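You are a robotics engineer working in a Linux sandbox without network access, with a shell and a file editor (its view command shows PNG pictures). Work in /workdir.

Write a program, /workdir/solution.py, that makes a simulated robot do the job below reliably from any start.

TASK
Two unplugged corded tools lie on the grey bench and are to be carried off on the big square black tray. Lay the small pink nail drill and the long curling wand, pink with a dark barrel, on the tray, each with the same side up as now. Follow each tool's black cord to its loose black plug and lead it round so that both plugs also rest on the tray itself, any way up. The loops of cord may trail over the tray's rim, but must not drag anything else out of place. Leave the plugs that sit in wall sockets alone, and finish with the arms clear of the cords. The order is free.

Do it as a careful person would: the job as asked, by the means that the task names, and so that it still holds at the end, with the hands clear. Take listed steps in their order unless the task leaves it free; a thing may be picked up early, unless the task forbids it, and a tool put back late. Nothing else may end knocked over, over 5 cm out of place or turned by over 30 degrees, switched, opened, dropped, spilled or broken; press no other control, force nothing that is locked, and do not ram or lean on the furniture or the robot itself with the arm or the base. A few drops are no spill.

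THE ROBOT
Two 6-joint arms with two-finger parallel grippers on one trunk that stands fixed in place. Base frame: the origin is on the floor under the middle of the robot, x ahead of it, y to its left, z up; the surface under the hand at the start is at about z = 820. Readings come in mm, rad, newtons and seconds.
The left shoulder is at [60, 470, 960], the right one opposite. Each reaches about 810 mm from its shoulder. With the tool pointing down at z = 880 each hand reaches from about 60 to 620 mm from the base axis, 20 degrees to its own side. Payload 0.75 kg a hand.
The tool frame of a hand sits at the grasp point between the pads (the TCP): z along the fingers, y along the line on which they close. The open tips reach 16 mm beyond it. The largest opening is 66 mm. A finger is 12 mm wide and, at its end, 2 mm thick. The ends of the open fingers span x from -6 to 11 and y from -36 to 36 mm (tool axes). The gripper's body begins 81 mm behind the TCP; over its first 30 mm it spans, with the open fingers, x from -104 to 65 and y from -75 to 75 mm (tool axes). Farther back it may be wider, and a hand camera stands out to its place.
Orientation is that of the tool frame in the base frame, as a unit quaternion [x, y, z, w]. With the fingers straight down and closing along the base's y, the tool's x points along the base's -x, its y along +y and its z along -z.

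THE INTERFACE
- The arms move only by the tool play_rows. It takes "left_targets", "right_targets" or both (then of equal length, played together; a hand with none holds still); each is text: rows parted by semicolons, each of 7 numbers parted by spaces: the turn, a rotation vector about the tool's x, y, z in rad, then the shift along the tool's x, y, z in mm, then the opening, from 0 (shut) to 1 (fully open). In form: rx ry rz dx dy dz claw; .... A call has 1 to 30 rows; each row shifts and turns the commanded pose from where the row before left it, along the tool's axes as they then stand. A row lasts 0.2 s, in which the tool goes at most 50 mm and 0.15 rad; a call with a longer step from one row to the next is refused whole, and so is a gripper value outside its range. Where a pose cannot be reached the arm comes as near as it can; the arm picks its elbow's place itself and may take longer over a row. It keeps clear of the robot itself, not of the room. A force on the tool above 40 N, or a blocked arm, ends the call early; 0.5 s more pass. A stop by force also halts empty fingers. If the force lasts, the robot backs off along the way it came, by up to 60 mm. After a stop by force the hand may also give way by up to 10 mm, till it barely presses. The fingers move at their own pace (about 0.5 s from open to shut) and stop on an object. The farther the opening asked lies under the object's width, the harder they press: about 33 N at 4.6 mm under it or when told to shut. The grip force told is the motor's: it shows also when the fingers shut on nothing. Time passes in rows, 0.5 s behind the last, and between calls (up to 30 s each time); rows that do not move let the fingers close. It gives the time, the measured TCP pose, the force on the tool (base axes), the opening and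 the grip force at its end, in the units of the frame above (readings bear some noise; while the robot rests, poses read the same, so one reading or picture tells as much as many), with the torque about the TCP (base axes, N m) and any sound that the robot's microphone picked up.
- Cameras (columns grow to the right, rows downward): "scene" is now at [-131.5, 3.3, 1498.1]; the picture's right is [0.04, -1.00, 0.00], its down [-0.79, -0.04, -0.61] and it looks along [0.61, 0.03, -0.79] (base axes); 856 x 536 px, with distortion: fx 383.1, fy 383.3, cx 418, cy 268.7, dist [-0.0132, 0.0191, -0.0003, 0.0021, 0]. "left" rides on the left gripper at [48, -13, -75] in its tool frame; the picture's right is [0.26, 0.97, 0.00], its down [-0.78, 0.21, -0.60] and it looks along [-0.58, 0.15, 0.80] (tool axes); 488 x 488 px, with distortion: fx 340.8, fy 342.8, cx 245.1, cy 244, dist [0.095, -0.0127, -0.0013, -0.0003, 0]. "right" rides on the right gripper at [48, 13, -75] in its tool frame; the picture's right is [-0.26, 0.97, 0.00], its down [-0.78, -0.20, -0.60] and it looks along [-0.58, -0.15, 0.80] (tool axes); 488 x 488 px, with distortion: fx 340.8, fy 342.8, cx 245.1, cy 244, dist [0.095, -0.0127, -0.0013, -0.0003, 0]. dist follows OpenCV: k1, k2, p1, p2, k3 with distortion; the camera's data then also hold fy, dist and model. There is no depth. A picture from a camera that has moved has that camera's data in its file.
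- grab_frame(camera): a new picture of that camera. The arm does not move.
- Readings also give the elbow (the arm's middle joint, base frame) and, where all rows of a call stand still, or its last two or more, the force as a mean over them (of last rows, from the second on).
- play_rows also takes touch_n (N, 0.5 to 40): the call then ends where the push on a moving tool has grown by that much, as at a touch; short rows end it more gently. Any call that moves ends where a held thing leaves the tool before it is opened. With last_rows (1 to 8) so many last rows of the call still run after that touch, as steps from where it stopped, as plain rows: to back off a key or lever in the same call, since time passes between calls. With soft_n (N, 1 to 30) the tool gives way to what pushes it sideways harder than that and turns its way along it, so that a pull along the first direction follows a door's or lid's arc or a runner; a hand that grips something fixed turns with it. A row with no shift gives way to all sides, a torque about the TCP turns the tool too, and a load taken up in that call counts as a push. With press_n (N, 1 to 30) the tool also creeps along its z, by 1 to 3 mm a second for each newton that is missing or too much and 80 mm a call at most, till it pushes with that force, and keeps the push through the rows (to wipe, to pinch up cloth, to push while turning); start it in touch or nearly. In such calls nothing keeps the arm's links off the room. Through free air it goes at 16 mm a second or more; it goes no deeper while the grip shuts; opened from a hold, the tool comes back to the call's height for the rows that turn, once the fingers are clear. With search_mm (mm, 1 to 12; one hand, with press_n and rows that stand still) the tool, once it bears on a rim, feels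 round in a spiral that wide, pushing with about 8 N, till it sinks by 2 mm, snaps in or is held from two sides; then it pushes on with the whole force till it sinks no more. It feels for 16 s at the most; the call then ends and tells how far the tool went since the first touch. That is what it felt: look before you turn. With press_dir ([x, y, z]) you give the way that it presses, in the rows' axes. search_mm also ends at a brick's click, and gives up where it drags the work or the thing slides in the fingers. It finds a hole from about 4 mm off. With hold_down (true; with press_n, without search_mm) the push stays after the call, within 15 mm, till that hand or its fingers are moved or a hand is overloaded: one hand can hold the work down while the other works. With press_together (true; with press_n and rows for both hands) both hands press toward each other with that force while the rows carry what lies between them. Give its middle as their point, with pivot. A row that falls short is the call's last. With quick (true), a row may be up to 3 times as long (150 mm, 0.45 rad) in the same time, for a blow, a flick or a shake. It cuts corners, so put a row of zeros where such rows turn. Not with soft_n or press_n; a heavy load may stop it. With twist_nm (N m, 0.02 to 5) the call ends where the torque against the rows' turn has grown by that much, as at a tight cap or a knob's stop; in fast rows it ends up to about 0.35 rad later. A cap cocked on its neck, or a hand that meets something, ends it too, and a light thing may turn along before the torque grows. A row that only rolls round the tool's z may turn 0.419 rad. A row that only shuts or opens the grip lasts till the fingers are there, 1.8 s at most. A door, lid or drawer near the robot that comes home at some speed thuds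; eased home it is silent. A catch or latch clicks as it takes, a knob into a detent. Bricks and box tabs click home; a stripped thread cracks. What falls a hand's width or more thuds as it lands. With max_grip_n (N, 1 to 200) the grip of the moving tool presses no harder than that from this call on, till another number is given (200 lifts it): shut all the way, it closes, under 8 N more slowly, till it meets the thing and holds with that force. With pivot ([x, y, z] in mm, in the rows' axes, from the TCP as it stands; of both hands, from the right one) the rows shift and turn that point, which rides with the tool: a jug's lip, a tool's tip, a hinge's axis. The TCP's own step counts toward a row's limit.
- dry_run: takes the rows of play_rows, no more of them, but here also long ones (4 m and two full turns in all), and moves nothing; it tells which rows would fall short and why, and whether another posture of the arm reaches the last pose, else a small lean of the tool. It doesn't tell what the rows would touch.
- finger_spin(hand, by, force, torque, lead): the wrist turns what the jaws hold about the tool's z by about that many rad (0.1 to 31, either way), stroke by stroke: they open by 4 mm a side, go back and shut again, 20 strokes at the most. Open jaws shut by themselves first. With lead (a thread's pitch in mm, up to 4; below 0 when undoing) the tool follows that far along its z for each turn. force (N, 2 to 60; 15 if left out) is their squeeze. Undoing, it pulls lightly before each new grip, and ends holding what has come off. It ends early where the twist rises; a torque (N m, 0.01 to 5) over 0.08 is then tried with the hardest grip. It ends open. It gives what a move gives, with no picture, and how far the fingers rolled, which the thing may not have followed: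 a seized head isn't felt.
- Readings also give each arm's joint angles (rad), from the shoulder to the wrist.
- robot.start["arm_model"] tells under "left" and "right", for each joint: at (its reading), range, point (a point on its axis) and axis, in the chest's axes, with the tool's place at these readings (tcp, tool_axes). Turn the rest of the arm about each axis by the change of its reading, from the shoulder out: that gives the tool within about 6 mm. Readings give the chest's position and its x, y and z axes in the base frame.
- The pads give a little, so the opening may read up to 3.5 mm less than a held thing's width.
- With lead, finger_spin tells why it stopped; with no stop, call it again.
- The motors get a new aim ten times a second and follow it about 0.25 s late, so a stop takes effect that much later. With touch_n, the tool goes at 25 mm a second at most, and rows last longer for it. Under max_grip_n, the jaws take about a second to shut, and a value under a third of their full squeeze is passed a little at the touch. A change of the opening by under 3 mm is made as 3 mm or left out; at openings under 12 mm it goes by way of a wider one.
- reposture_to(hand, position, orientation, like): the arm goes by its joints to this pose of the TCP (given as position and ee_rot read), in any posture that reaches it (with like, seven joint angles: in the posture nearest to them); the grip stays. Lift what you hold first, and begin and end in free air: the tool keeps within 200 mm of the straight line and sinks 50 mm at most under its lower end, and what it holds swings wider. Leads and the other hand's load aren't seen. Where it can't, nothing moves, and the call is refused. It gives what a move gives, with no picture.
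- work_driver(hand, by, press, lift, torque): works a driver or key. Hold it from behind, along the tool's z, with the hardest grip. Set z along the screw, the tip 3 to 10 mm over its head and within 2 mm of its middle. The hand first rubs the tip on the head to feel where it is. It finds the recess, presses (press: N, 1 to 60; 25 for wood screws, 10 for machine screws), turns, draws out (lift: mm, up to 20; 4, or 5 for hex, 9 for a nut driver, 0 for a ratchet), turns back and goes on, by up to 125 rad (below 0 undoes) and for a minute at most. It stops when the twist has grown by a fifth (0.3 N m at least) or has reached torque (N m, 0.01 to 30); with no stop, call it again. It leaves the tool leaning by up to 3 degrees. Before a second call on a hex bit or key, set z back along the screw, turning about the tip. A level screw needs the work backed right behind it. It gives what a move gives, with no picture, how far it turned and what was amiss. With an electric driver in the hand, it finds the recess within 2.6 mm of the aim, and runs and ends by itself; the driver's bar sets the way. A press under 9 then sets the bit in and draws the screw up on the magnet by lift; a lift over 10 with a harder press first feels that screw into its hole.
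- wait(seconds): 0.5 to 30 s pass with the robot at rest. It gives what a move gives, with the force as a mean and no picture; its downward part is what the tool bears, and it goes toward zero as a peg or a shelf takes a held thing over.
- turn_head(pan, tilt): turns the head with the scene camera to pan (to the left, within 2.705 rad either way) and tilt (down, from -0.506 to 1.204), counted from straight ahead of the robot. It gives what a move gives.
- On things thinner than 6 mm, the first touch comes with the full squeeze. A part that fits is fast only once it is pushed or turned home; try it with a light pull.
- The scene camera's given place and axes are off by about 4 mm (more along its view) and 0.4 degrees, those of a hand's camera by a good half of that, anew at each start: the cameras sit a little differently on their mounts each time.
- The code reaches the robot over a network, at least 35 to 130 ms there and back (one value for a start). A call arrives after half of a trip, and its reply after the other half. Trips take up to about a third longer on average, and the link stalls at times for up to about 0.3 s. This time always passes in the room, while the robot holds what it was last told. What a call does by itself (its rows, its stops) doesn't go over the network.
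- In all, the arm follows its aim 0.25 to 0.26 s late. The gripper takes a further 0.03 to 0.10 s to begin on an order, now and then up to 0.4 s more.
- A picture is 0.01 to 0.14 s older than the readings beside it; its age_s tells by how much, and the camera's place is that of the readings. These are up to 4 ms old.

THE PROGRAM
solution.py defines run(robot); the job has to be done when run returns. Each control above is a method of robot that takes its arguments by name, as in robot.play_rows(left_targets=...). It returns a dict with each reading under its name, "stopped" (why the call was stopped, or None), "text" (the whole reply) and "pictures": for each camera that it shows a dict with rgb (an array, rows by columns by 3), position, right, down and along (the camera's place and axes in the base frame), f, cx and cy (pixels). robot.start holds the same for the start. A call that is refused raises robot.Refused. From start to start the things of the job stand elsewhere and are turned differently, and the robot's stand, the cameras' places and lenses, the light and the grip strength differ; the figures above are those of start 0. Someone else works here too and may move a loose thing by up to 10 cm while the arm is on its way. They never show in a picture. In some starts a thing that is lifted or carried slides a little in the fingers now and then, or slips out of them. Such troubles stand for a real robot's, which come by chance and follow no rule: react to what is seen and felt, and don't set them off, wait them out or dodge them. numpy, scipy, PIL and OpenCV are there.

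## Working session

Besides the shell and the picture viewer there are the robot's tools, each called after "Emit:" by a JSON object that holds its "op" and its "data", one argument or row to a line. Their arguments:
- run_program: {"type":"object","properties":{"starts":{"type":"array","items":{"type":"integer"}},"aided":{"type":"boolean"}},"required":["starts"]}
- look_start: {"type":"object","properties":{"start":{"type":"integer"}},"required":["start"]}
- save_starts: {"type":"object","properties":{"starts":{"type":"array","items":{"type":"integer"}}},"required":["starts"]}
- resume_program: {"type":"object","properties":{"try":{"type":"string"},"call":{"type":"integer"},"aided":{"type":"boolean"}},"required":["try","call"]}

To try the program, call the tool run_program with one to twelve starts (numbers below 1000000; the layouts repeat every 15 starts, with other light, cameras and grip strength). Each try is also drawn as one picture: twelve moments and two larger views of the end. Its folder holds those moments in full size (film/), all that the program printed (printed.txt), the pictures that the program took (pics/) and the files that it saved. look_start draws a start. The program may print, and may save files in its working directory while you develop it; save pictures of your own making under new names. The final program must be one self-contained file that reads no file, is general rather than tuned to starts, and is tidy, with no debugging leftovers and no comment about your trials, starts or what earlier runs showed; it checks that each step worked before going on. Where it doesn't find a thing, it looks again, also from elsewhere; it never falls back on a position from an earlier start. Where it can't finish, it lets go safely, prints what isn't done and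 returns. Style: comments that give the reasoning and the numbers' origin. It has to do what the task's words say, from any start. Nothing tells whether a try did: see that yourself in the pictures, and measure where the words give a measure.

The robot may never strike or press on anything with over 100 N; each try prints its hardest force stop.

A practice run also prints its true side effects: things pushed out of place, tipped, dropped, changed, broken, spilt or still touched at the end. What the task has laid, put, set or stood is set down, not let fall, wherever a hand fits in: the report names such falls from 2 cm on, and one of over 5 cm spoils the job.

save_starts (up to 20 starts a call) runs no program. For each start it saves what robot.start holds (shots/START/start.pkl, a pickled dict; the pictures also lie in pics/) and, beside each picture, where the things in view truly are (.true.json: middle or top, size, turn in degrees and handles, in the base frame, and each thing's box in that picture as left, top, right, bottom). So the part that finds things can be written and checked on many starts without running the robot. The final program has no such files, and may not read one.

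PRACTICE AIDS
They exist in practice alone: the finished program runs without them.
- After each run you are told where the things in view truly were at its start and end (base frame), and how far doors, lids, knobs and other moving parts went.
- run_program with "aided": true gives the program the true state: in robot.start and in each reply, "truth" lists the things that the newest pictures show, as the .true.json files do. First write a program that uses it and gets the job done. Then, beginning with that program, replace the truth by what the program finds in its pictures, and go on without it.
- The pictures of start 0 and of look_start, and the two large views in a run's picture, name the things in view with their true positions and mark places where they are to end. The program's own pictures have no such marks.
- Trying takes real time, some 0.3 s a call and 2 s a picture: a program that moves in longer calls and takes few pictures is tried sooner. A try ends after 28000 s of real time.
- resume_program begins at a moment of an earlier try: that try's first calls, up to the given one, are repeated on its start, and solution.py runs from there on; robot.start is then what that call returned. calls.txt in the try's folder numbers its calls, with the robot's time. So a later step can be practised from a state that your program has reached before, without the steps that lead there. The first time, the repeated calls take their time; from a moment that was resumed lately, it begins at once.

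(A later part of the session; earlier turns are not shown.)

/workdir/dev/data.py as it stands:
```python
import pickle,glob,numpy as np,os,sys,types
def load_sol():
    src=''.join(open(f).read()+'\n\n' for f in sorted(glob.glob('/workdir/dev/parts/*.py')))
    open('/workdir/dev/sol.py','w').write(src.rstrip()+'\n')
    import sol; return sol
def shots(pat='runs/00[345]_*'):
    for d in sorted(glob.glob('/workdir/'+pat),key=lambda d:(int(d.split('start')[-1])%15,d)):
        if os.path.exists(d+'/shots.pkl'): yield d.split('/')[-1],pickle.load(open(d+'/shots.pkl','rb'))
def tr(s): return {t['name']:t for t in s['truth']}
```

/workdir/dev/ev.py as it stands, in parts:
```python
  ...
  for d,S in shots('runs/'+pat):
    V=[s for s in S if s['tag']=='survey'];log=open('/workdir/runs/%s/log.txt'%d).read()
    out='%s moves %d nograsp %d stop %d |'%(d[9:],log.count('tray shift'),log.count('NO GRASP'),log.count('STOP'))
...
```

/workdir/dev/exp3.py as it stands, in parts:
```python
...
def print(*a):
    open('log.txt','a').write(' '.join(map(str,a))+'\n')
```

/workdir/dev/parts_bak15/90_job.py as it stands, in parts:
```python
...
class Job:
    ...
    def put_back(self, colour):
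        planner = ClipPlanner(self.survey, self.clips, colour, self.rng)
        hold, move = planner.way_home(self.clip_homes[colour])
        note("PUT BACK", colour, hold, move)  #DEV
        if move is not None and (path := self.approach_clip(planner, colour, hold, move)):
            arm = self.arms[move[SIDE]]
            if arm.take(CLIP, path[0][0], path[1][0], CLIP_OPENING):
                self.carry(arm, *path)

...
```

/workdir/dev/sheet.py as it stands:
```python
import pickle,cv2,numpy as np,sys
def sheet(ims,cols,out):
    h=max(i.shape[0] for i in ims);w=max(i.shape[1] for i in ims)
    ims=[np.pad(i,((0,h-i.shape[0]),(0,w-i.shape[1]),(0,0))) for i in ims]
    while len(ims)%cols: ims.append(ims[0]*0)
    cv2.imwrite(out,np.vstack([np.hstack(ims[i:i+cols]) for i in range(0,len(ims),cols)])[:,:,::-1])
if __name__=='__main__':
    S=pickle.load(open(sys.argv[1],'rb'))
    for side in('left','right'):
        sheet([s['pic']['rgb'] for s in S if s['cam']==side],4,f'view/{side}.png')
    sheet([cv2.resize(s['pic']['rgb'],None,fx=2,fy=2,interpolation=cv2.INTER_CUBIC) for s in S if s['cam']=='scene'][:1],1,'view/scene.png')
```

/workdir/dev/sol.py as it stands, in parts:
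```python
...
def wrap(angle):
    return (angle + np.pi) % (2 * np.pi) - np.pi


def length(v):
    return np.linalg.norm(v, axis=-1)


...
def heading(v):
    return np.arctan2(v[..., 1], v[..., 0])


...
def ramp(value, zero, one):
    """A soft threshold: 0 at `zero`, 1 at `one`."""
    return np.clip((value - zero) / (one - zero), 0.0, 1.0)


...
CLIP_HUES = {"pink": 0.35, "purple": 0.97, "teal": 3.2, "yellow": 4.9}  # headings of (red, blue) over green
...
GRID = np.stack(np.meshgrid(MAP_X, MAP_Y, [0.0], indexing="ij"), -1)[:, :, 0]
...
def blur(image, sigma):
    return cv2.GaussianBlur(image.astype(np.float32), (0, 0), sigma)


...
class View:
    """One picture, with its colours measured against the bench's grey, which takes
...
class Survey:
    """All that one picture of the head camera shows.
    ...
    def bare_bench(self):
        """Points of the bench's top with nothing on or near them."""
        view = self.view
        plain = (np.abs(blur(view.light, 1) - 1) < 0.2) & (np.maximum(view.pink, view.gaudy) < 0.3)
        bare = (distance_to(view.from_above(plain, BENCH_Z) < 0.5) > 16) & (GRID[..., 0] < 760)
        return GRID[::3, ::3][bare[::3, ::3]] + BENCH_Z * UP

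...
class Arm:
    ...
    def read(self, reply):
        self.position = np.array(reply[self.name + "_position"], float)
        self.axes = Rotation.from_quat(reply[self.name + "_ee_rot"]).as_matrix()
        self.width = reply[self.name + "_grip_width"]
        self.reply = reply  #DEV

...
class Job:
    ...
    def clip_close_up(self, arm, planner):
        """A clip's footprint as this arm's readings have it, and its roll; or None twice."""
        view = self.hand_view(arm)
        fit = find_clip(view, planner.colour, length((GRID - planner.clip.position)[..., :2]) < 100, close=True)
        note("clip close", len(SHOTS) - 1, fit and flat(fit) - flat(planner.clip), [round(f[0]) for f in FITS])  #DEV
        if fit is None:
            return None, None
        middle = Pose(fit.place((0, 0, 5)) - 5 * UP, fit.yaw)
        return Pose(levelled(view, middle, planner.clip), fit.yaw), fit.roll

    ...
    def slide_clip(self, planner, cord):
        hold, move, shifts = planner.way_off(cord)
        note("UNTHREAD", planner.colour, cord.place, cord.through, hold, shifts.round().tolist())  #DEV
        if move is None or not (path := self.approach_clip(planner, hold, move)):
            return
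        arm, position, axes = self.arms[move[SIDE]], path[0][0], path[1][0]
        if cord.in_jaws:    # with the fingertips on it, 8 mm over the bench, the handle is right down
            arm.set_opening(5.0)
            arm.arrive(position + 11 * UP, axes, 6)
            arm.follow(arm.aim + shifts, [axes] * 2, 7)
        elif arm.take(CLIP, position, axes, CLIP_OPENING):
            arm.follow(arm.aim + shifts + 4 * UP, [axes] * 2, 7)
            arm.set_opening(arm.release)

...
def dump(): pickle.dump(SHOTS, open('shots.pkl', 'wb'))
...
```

View /workdir/view/a.png

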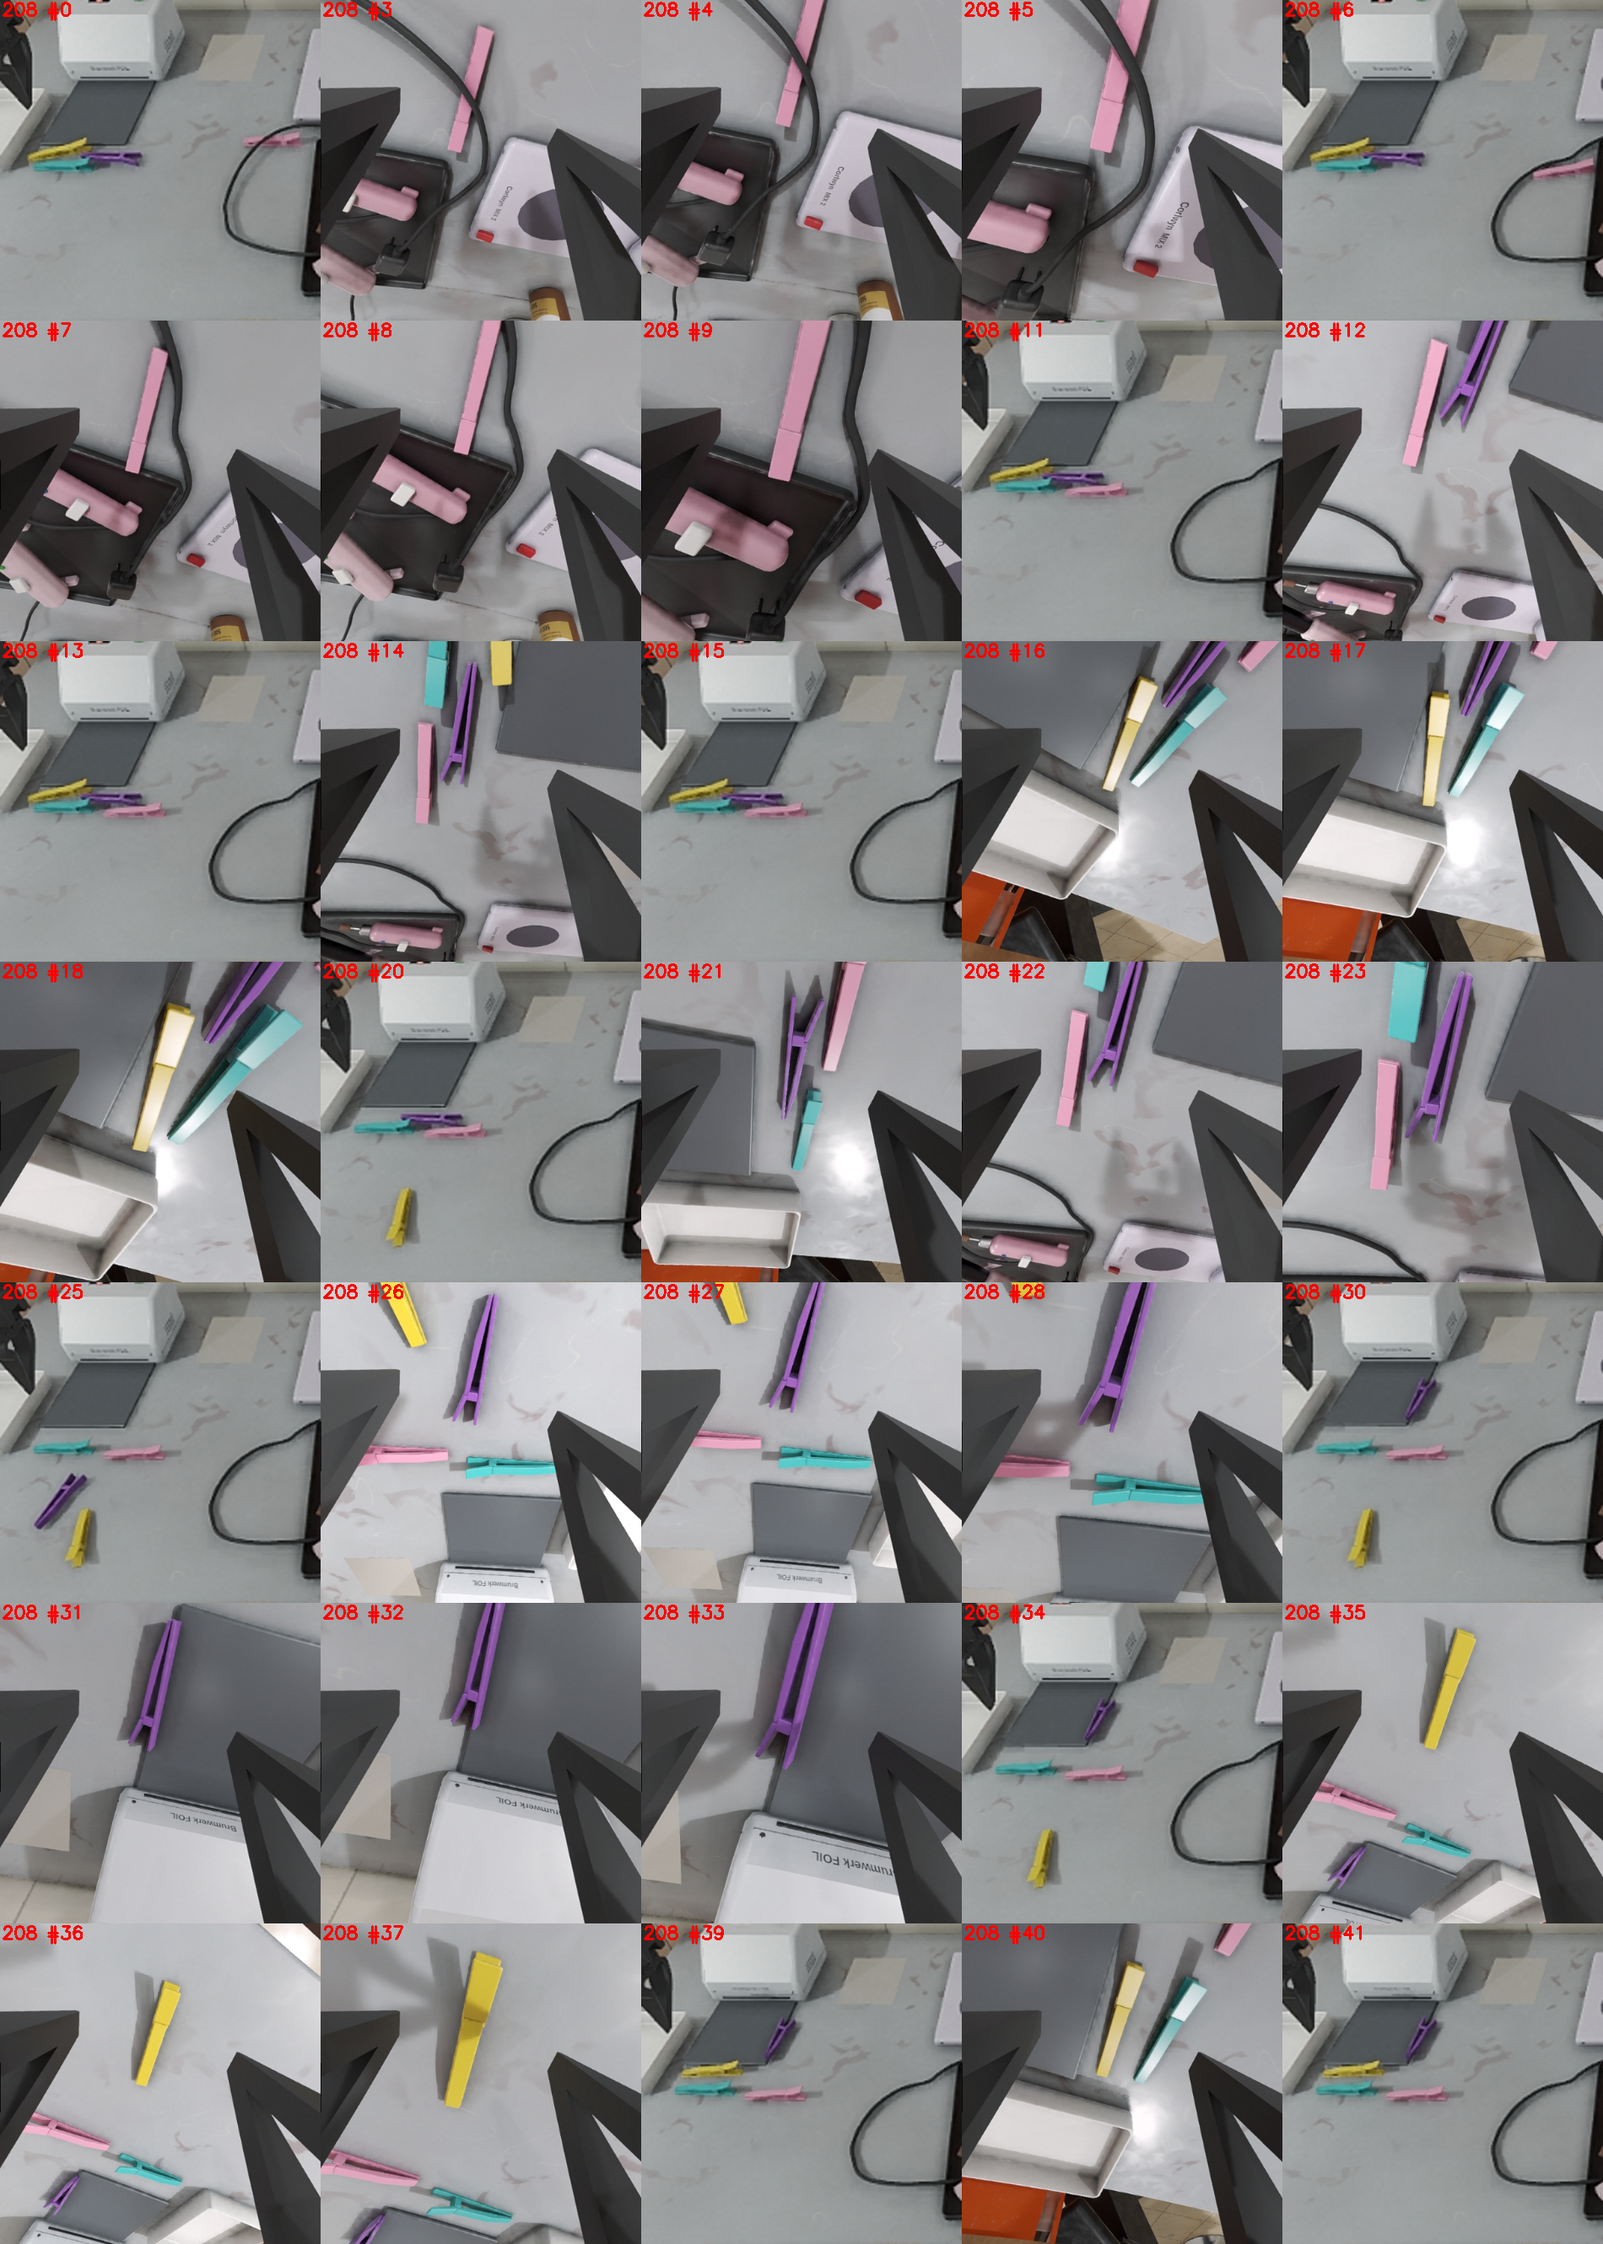

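```bash
cd /workdir/dev && cat > t39.py <<'E'
# collect all hand pictures taken at clips, with the colour and the expected pose
from data import *
import re,ast
m=load_sol();out=[]
middle = (m.GRID[..., 0] > 260) & (m.GRID[..., 0] < 700) & (np.abs(m.GRID[..., 1]) < 540)
for d,S in shots('runs/0[23]*'):
    log=open('/workdir/runs/%s/log.txt'%d).read().splitlines()
    if not any('clip close' in l for l in log): continue
    sv=m.Survey(S[0]['pic']);grey=m.View(S[1]['pic'],sv.bare_bench()).grey
    for n,l in enumerate(log):
        if l.startswith('doubts'): clips={c[0]:c[1:] for c in ast.literal_eval(l[l.index('[('):])}
        if l.startswith('SURVEY'): i=int(l.split()[1]);i+=2*(i==0)
        if l.startswith(('UNTHREAD','PUT BACK','CARRY')): col=[c for c in m.CLIP_HUES if c in l][0]
        if l.startswith('clip close'):
            i+=1
            if log[n+1].startswith('INSPECT'): col=log[n+1].split()[1]
            x,y,a=clips[col[:2]]
            v=m.View(S[i]['pic'],sv.bare_bench(),grey)
            out.append(dict(d=d,i=i,col=col,pic=S[i]['pic'],grey=v.grey,exp=(x,y,a)))
pickle.dump(out,open('clips.pkl','wb'));print(len(out))
E
python t39.py; cat > t40.py <<'E'
from data import *
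import cv2
from sheet import sheet
m=load_sol();ims=[]
for c in pickle.load(open('clips.pkl','rb')):
    if c['d'][:3]!='029' or c['i'] not in(7,14,16,18,22,32): continue
    v=m.View(c['pic'],np.zeros((1,3)),c['grey'])
    ch=np.dstack([v.red,v.blue]);a=m.CLIP_HUES[c['col']]
    rel=ch/(m.blur(v.light,.7)+.1)[...,None]
    im=m.ramp(m.length(rel),.1,.24)*m.ramp(np.abs(m.wrap(m.heading(ch)-a)),.36,.26)
    ab=m.ramp(m.length(ch),0,.6)*m.ramp(np.abs(m.wrap(m.heading(ch)-a)),.5,.36)
    ims+=[cv2.resize(x,(310,310)) for x in(c['pic']['rgb'],np.dstack([(im*255).astype('u1')]*3),np.dstack([(ab*255).astype('u1')]*3))]
sheet(ims,6,'../view/a.png')
E
python t40.py
```

```text
70
```

View /workdir/view/a.png

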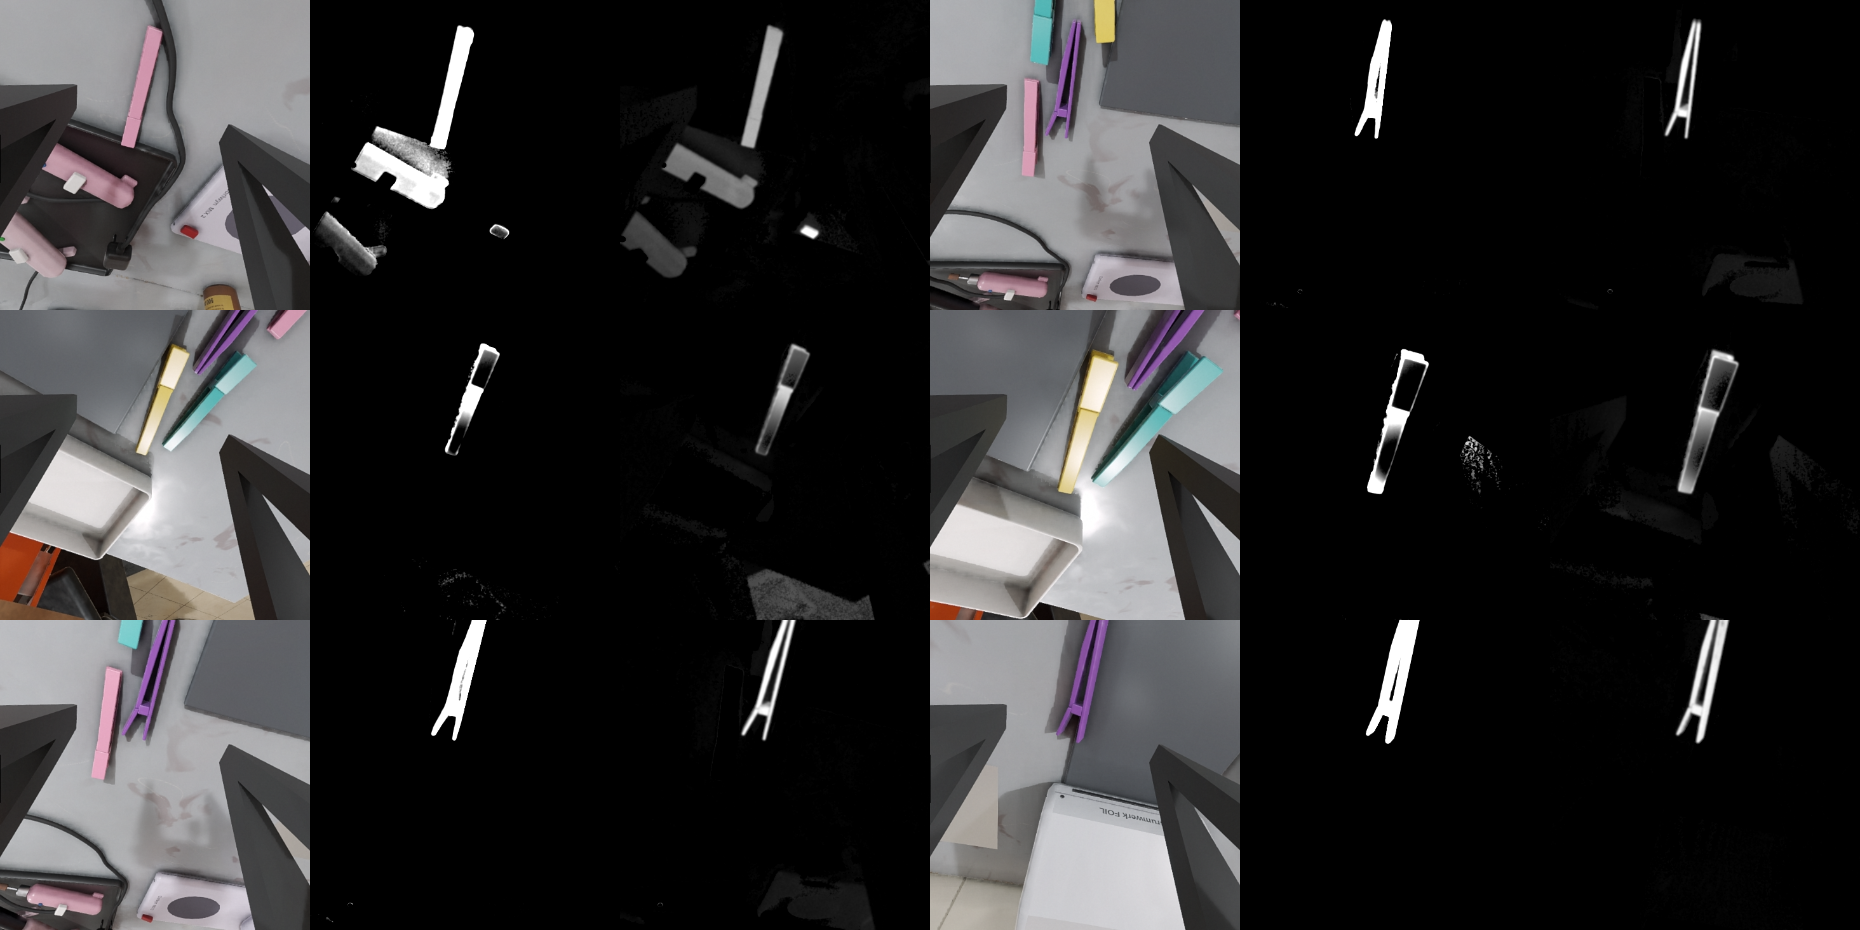

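```bash
cd /workdir/dev && wc -l parts/*.py && cat parts/00_head.py parts/10_things.py
```

```text
    99 parts/00_head.py
    81 parts/10_things.py
   137 parts/20_view.py
   136 parts/30_find.py
   178 parts/40_cords.py
   129 parts/50_survey.py
    87 parts/55_close.py
   144 parts/60_model.py
    50 parts/65_reach.py
   143 parts/70_bench.py
   439 parts/75_plan.py
   129 parts/77_clips.py
   147 parts/80_arm.py
   349 parts/90_job.py
    32 parts/99_dev.py
  2280 total
"""Lay a nail drill, a curling wand and their two plugs on the black tray.

The program works in rounds. It parks the arms, surveys the bench with the head
camera and traces each cord from its tool to its plug. It then tries out many ways
of carrying the next thing on a model of the cord, and takes the one that drags
nothing and leaves the loop on the bench. The hand camera guides each grasp. The
next survey checks the result, and whatever is not on the tray is taken again.
Hair clips that a cord runs through are slid off it first, and put back at the end.

Units are mm, rad and N; places are in the base frame.
"""
import contextlib
import copy
from types import SimpleNamespace

import cv2
import numpy as np
from scipy import ndimage
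from scipy.spatial.transform import Rotation

UP = np.array([0.0, 0.0, 1.0])
BENCH_Z = 820.0                 # given with the task
TRAY_HALF = 150.0               # the tray is 300 mm square,
TRAY_INNER = 145.0              # with a rim about 5 mm thick
TRAY_FLOOR = BENCH_Z + 4.0
TRAY_RIM = BENCH_Z + 14.0
CORD_RADIUS = 3.5


# ---------------------------------------------------------------- geometry

def wrap(angle):
    return (angle + np.pi) % (2 * np.pi) - np.pi


def length(v):
    return np.linalg.norm(v, axis=-1)


def unit(v):
    return v / np.maximum(length(v), 1e-9)[..., None]


def heading(v):
    return np.arctan2(v[..., 1], v[..., 0])


def along(angle):
    """The level unit vector(s) with this heading."""
    return np.stack([np.cos(angle), np.sin(angle), np.zeros_like(angle)], -1)


def turn(vector):
    """Rotation matrices for rotation vectors of any leading shape."""
    vector = np.asarray(vector, float)
    return Rotation.from_rotvec(vector.reshape(-1, 3)).as_matrix().reshape(vector.shape + (3,))


def turn_z(angle):
    return turn(np.multiply.outer(angle, UP))


def resample(line, count):
    """So many points, evenly spaced along a polyline."""
    run = np.r_[0, np.cumsum(length(np.diff(line, axis=0)))]
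    at = np.linspace(0, run[-1], count)
    return np.stack([np.interp(at, run, column) for column in line.T], -1)


def ramp(value, zero, one):
    """A soft threshold: 0 at `zero`, 1 at `one`."""
    return np.clip((value - zero) / (one - zero), 0.0, 1.0)


def rounded_box(low, high, radius):
    """Points whose convex hull is a box with rounded edges."""
    low, high = np.add(low, radius), np.subtract(high, radius)
    grid = np.stack(np.meshgrid(*[[-1, -0.45, -0.01, 0.01, 0.45, 1]] * 3), -1).reshape(-1, 3)
    normals = unit(grid[np.abs(grid).max(1) == 1])
    return np.where(normals > 0, high, low) + radius * normals


def climb(score, start, steps, halvings=4):
    """Pattern search for the maximum of `score`; returns (value, parameters)."""
    best, steps = np.array(start, float), np.array(steps, float)
    value = score(best)
    for _ in range(halvings):
        for _ in range(12):
            before = value
            for move in np.diag(steps)[steps > 0]:
                for trial in (best + move, best - move):
                    result = score(trial)
                    if result > value:
                        value, best = result, trial
                        break
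            if value == before:
                break
        steps /= 2
    return value, best
# ---------------------------------------------------------------- the things

class Shape:
    """A thing's measures. Its frame sits in the middle of the part that is gripped,
    with x pointing away from the cord and z up."""

    def __init__(self, name, size, rounding, rest, anchor, outline, grasp, widths):
        self.name = name
        self.size = np.array(size, float)
        self.body = rounded_box(-self.size / 2, self.size / 2, rounding)
        self.rest = rest                            # the frame's height over its support
        self.anchor = np.array([anchor, 0.0, 0.0])  # where the cord begins
        self.discs = np.array(outline, float)       # the footprint as discs: x, y, radius
        self.grasp = np.array(grasp, float)         # the TCP's place
        self.widths = widths                        # what a sound grip on it may read


# Measured on the things. The fingers keep off the rocker switches, which sit on top
# near the middle of both bodies, and take the tools near their centres of mass.
DRILL = Shape("nail drill", (130, 28, 28), 10, 14, -65,
              [(-52, 0, 21), (-26, 0, 15), (0, 0, 15), (26, 0, 15), (52, 0, 15),
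               (74, 0, 9), (92, 0, 6), (110, 0, 6)], (-14, 0, 8), (22, 38))
WAND = Shape("curling wand", (140, 34, 34), 10, 25, -70,
             [(-57, -11, 13), (-57, 11, 13), (-30, 0, 18), (0, 0, 18), (30, 0, 18), (55, 0, 18),
              (70, -22, 10), (70, 22, 10), (85, 0, 13), (110, 0, 13), (135, 0, 13),
              (162, 0, 13), (190, 0, 13), (217, 0, 15)], (38, 0, 2), (28, 44))
PLUG = Shape("plug", (39, 35, 25), 5, 30, -36, [(0, 0, 26), (-28, 0, 8)], (0, 0, -1), (20, 54))
# A hair clip's frame sits in its flat base, with x toward the raised handle. To take
# it by that base, the fingertips are aimed 4 mm into the bench; the soft arm gives.
CLIP = Shape("hair clip", (100, 13, 3), 1, 1.5, 0, [(x, 0, 7) for x in range(-44, 45, 11)],
             (0, 0, 12), (5, 24))
CLIP_HUES = {"pink": 0.35, "purple": 0.97, "teal": 3.2, "yellow": 4.9}  # headings of (red, blue) over green
TOP_MARKS = {DRILL: ((5, 14), (40, 9)), WAND: ((10, 20), (46, 10))}     # switch, lamp: x and distance to plain pink
CORD_LENGTH = {DRILL: 870.0, WAND: 770.0}   # from the tool's rear end to the plug's sleeve

WAND_BARREL = rounded_box((66, -12.5, -12.5), (220, 12.5, 12.5), 11)
WAND_TIP = rounded_box((212, -12.5, -12.5), (230, 12.5, 12.5), 8)
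PLUG_SLEEVE = rounded_box((-37, -5.5, -5.5), (-15, 5.5, 5.5), 4)
CLIP_HINGE, CLIP_HEIGHT = 22.0, 18.0
CLIP_RIDGE = np.array([(-50, 5.5), (-14, 11), (CLIP_HINGE, 13.5), (50, 22)])    # x and z along its top
CLIP_LEVER = [np.array([(x, y, z - CLIP.rest - down) for x, z in CLIP_RIDGE[k:k + 2] for y in (-6, 6)
                        for down in (0, 3)]) for k in range(3)] + [rounded_box((18, -6, 0), (26, 6, 10), 1)]
TRAY_SIZE = (2 * TRAY_HALF, 2 * TRAY_HALF, TRAY_RIM - BENCH_Z)
SCALE_SIZE = (220, 170, 18)
SCALE_TOP = BENCH_Z + SCALE_SIZE[2]
MIXER_SIZE = (270, 170, 20)     # its foot; the column stands at the far end


class Pose:
    """A place, a heading of the x axis, a roll about that axis, and its dip."""

    def __init__(self, position, yaw, roll=0.0, dip=0.0):
        self.position, self.yaw, self.roll, self.dip = np.array(position, float), float(yaw), roll, dip
        (cy, cr, cd), (sy, sr, sd) = np.cos([yaw, roll, dip]), np.sin([yaw, roll, dip])
        self.axes = (np.array([[cy * cd, -sy, cy * sd], [sy * cd, cy, sy * sd], [-sd, 0, cd]])
                     @ np.array([[1, 0, 0], [0, cr, -sr], [0, sr, cr]]))

    def place(self, points):
        return np.asarray(points, float) @ self.axes.T + self.position

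    def local(self, points):
        return (points - self.position) @ self.axes


def standing_box(size):
    return rounded_box((-size[0] / 2, -size[1] / 2, 0), (size[0] / 2, size[1] / 2, size[2]), 4)


def outside(pose, size, points):
    """How far the points lie outside a box's footprint; negative inside."""
    return (np.abs(pose.local(points)[..., :2]) - np.array(size[:2]) / 2).max(-1)


def other_tool(shape):
    return DRILL if shape is WAND else WAND


def parts_of(shape, pose):
    """A thing's convex parts, for its silhouette."""
    extras = {DRILL: [], WAND: [WAND_BARREL, WAND_TIP], PLUG: [PLUG_SLEEVE], CLIP: CLIP_LEVER}[shape]
    return [pose.place(part) for part in [shape.body] + extras]
```

```bash
cd /workdir/dev && cat parts/77_clips.py
```

```text
# ---------------------------------------------------------------- the hair clips
# A clip that a cord runs through would be carried off. It is slid off that cord and laid
# aside first, and put back at the end, like any clip that a cord has pushed or tipped.

RIGHTING_LEAN = 1.05    # leaves a tipped clip 30 degrees from upright; from 47 it falls onto its base


def differs(pose, other, distance, angle):
    return length(pose.position - other.position) > distance or abs(wrap(pose.yaw - other.yaw)) > angle


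def is_astray(pose, home):
    """The task allows 50 mm and 30 degrees; the head camera may be off by a fifth of that."""
    return differs(pose, home, 40, np.radians(24))


def crossing(survey, clip):
    """Where along a clip a cord crosses it, whether it runs through the clip rather than
    over it, and that cord's points from there; or None."""
    view, xs = survey.view, np.arange(-42.0, 45.0, 2.0)
    ridge = clip.place(np.c_[xs, 0 * xs, np.interp(xs, *CLIP_RIDGE.T)])
    colour = view.sample(np.hypot(view.red, view.blue), np.array([ridge, ridge + 2 * UP])).max(0)
    bare = colour.min() > 0.65 * np.median(colour)      # a cord that lies on top halves the colour
    for line in survey.lines.values():
        points = resample(line, 300)
        (x, y, _), ways = clip.local(points).T, unit(ndimage.gaussian_filter1d(points, 4, axis=0, order=1))
        for k in np.flatnonzero((y[:-1] * y[1:] <= 0) & (np.abs(x[1:]) < CLIP.size[0] / 2)):
            if abs(ways[k] @ clip.axes[:, 1]) > 0.55:
                return SimpleNamespace(place=x[k], through=bare, points=points - points[k],
                                       in_jaws=bare and x[k] < CLIP_HINGE)
    return None


def sweep_distance(survey):
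    """A map of the distance from all that the cords pass over on their way to the tray."""
    swept = np.zeros(GRID.shape[:2], np.uint8)
    for shape, line in survey.lines.items():
        points = np.vstack([line, survey.plugs[shape].position, survey.tray.place(standing_box(TRAY_SIZE))])
        cv2.fillConvexPoly(swept, cv2.convexHull(np.stack(cell_of(points)[::-1], 1).astype(np.int32)), 1)
    return distance_to(swept > 0)


class ClipPlanner:
    """Picks the best of many random ways of moving one clip."""

    COUNT = 2000

    def __init__(self, survey, clips, colour, rng):
        self.survey, self.bench, self.rng = survey, Bench(survey, DRILL), rng
        self.colour, self.clip = colour, clips[colour]
        things = [(CLIP, pose) for pose in clips.values() if pose is not self.clip]
        things += list(survey.tools.items()) + [(PLUG, pose) for pose in survey.plugs.values()]
        self.things = np.vstack([discs_at(shape, pose.position, pose.yaw) for shape, pose in things])
        self.cords = as_discs(np.vstack([resample(line, 80) for line in survey.lines.values()]))

    def crowding(self, discs):
        return (ramp(gaps(discs, self.things).min(1), 20, -10) + ramp(gaps(discs, self.cords).min(1), 20, -10))

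    def path(self, pose, hold, move):
        """The hand's way in a move of the clip, which lies at this pose and is held there."""
        positions, axes = hand_path(self.bench, CLIP, Pose(pose.place((hold, 0, 0)), pose.yaw), move)
        positions[-1, 2] = BENCH_Z + 17     # the fingertips on the bench, however the hand leans
        return positions, axes

    def best_move(self, holds, goals, yaws, cost, lean=0.0):
        """Of these places along the clip for the fingers and these goals, the index of the
        best and a move for it; the move is None if the arm can do none."""
        clip, moves = self.clip, np.zeros((self.COUNT, 17))
        m = moves.T
        m[SIDE], m[FLIP] = np.sign(clip.position[1]), self.rng.choice(2, self.COUNT)
        m[GOAL_YAW], m[GOAL_ROLL], m[LIFT:DESCENT + 1] = yaws, lean, CLEARANCE
        m[[GOAL_X, GOAL_Y]] = (goals + holds[:, None] * along(m[GOAL_YAW]))[:, :2].T
        positions, axes = hand_paths(self.bench, CLIP, clip.position + np.outer(holds, along(clip.yaw)),
                                     np.full(self.COUNT, clip.yaw), moves, count=8)
        cost = (cost + 3 * self.crowding(discs_at(CLIP, goals, m[GOAL_YAW]))
                + strain(moves[:, SIDE, None], positions, axes)
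                + 20 * np.abs(np.abs(axes[:, -1, 2, 1]) - abs(np.sin(lean)))    # reaching far rolls the hand
                + self.bench.bumping(positions[:, :, None] + HAND_POINTS @ axes.swapaxes(-1, -2), 10))
        for k in (0, -1):
            cost += 3 * self.crowding(as_discs(positions[:, k, None] + [[-15], [15]] * axes[:, k, None, :, 1]))
        best = cost.argmin()
        return best, moves[best] if np.isfinite(cost[best]) else None

    def way_to(self, goals, yaws, cost, lean=0.0):
        """A move that carries the clip by its hinge: elsewhere the fingers hold only thin edges."""
        return self.best_move(np.full(self.COUNT, CLIP_HINGE), goals, yaws, cost, lean)[1]

    def way_home(self, home):
        """A move back to about where the clip lay."""
        shifts = self.rng.uniform(-15, 15, (self.COUNT, 3)) * (1, 1, 0)
        return self.way_to(home.position + shifts, home.yaw, (length(shifts) / 25) ** 2)

    def way_aside(self, roll=0.0):
        """A move to bare bench that no cord will sweep, which also rights a clip with this roll."""
        bare = self.survey.bare_bench()
        goals = self.rng.choice(bare[length(bare - self.clip.position) < 350], self.COUNT)
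        yaws = self.clip.yaw + self.rng.uniform(-1, 1, self.COUNT) * roll
        cells = cell_of(discs_at(CLIP, goals, yaws))
        cost = (6 * ramp(distance_to(~grown(marked(bare), 6))[cells].min(1), 50, 0) ** 2
                + 6 * ramp(sweep_distance(self.survey)[cells].min(1), 120, 0)
                + 0.002 * length(goals - self.clip.position))
        return self.way_to(goals, yaws, cost, -np.sign(roll) * RIGHTING_LEAN)

    def way_off(self, cord):
        """(hold, move, two shifts) that slide the clip along the cord into a free lane, and
        then lengthways off it. Jaws that hold the cord have to be opened at the handle;
        otherwise the fingers take the end that goes ahead, 35 mm or more from the cord."""
        rng, clip, in_jaws = self.rng, self.clip, cord.in_jaws
        ways = rng.choice([1] if in_jaws else [-1] if cord.through else [-1, 1], self.COUNT)
        holds = cord.place + ways * rng.uniform(35, 45, self.COUNT)
        if in_jaws:
            holds[:] = CLIP_HINGE + 12
        lanes = rng.choice(cord.points[length(cord.points) < 120], self.COUNT)
        pulls = np.outer(cord.place + ways * rng.uniform(*(85, 100) if in_jaws else (66, 76), self.COUNT),
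                         clip.axes[:, 0])
        view, height = self.survey.view, self.bench.height
        dark = view.from_above((view.light < 0.65) * (1 - view.gaudy), TRACE_Z) > 0.5
        blocked = grown(opened(dark, 14), 6)    # wider than a cord
        blocked |= (height > 0) & (height != CLIP_HEIGHT)
        cost = (np.abs(holds) - 36).clip(0)
        for start, leg in ((0.0, lanes), (lanes, pulls)):
            for share in np.linspace(0.1, 1, 6):
                discs = discs_at(CLIP, clip.position + start + share * leg, clip.yaw)
                gap = gaps(discs, self.things).min(1)
                # A cord that is not pinched may come out by itself, which is not worth a push at other things.
                tight = ramp(gap, 24, -10) if in_jaws else np.where(gap > -2, ramp(gap, 8, -10), np.inf)
                cost += (length(leg) + 1) * (0.004 + 0.1 * tight ** 2 + 0.05 * blocked[cell_of(discs)].any(1))
        best, move = self.best_move(holds, clip.position + lanes + pulls, clip.yaw, cost)
        return holds[best], move, np.array([lanes[best], lanes[best] + pulls[best]])
```

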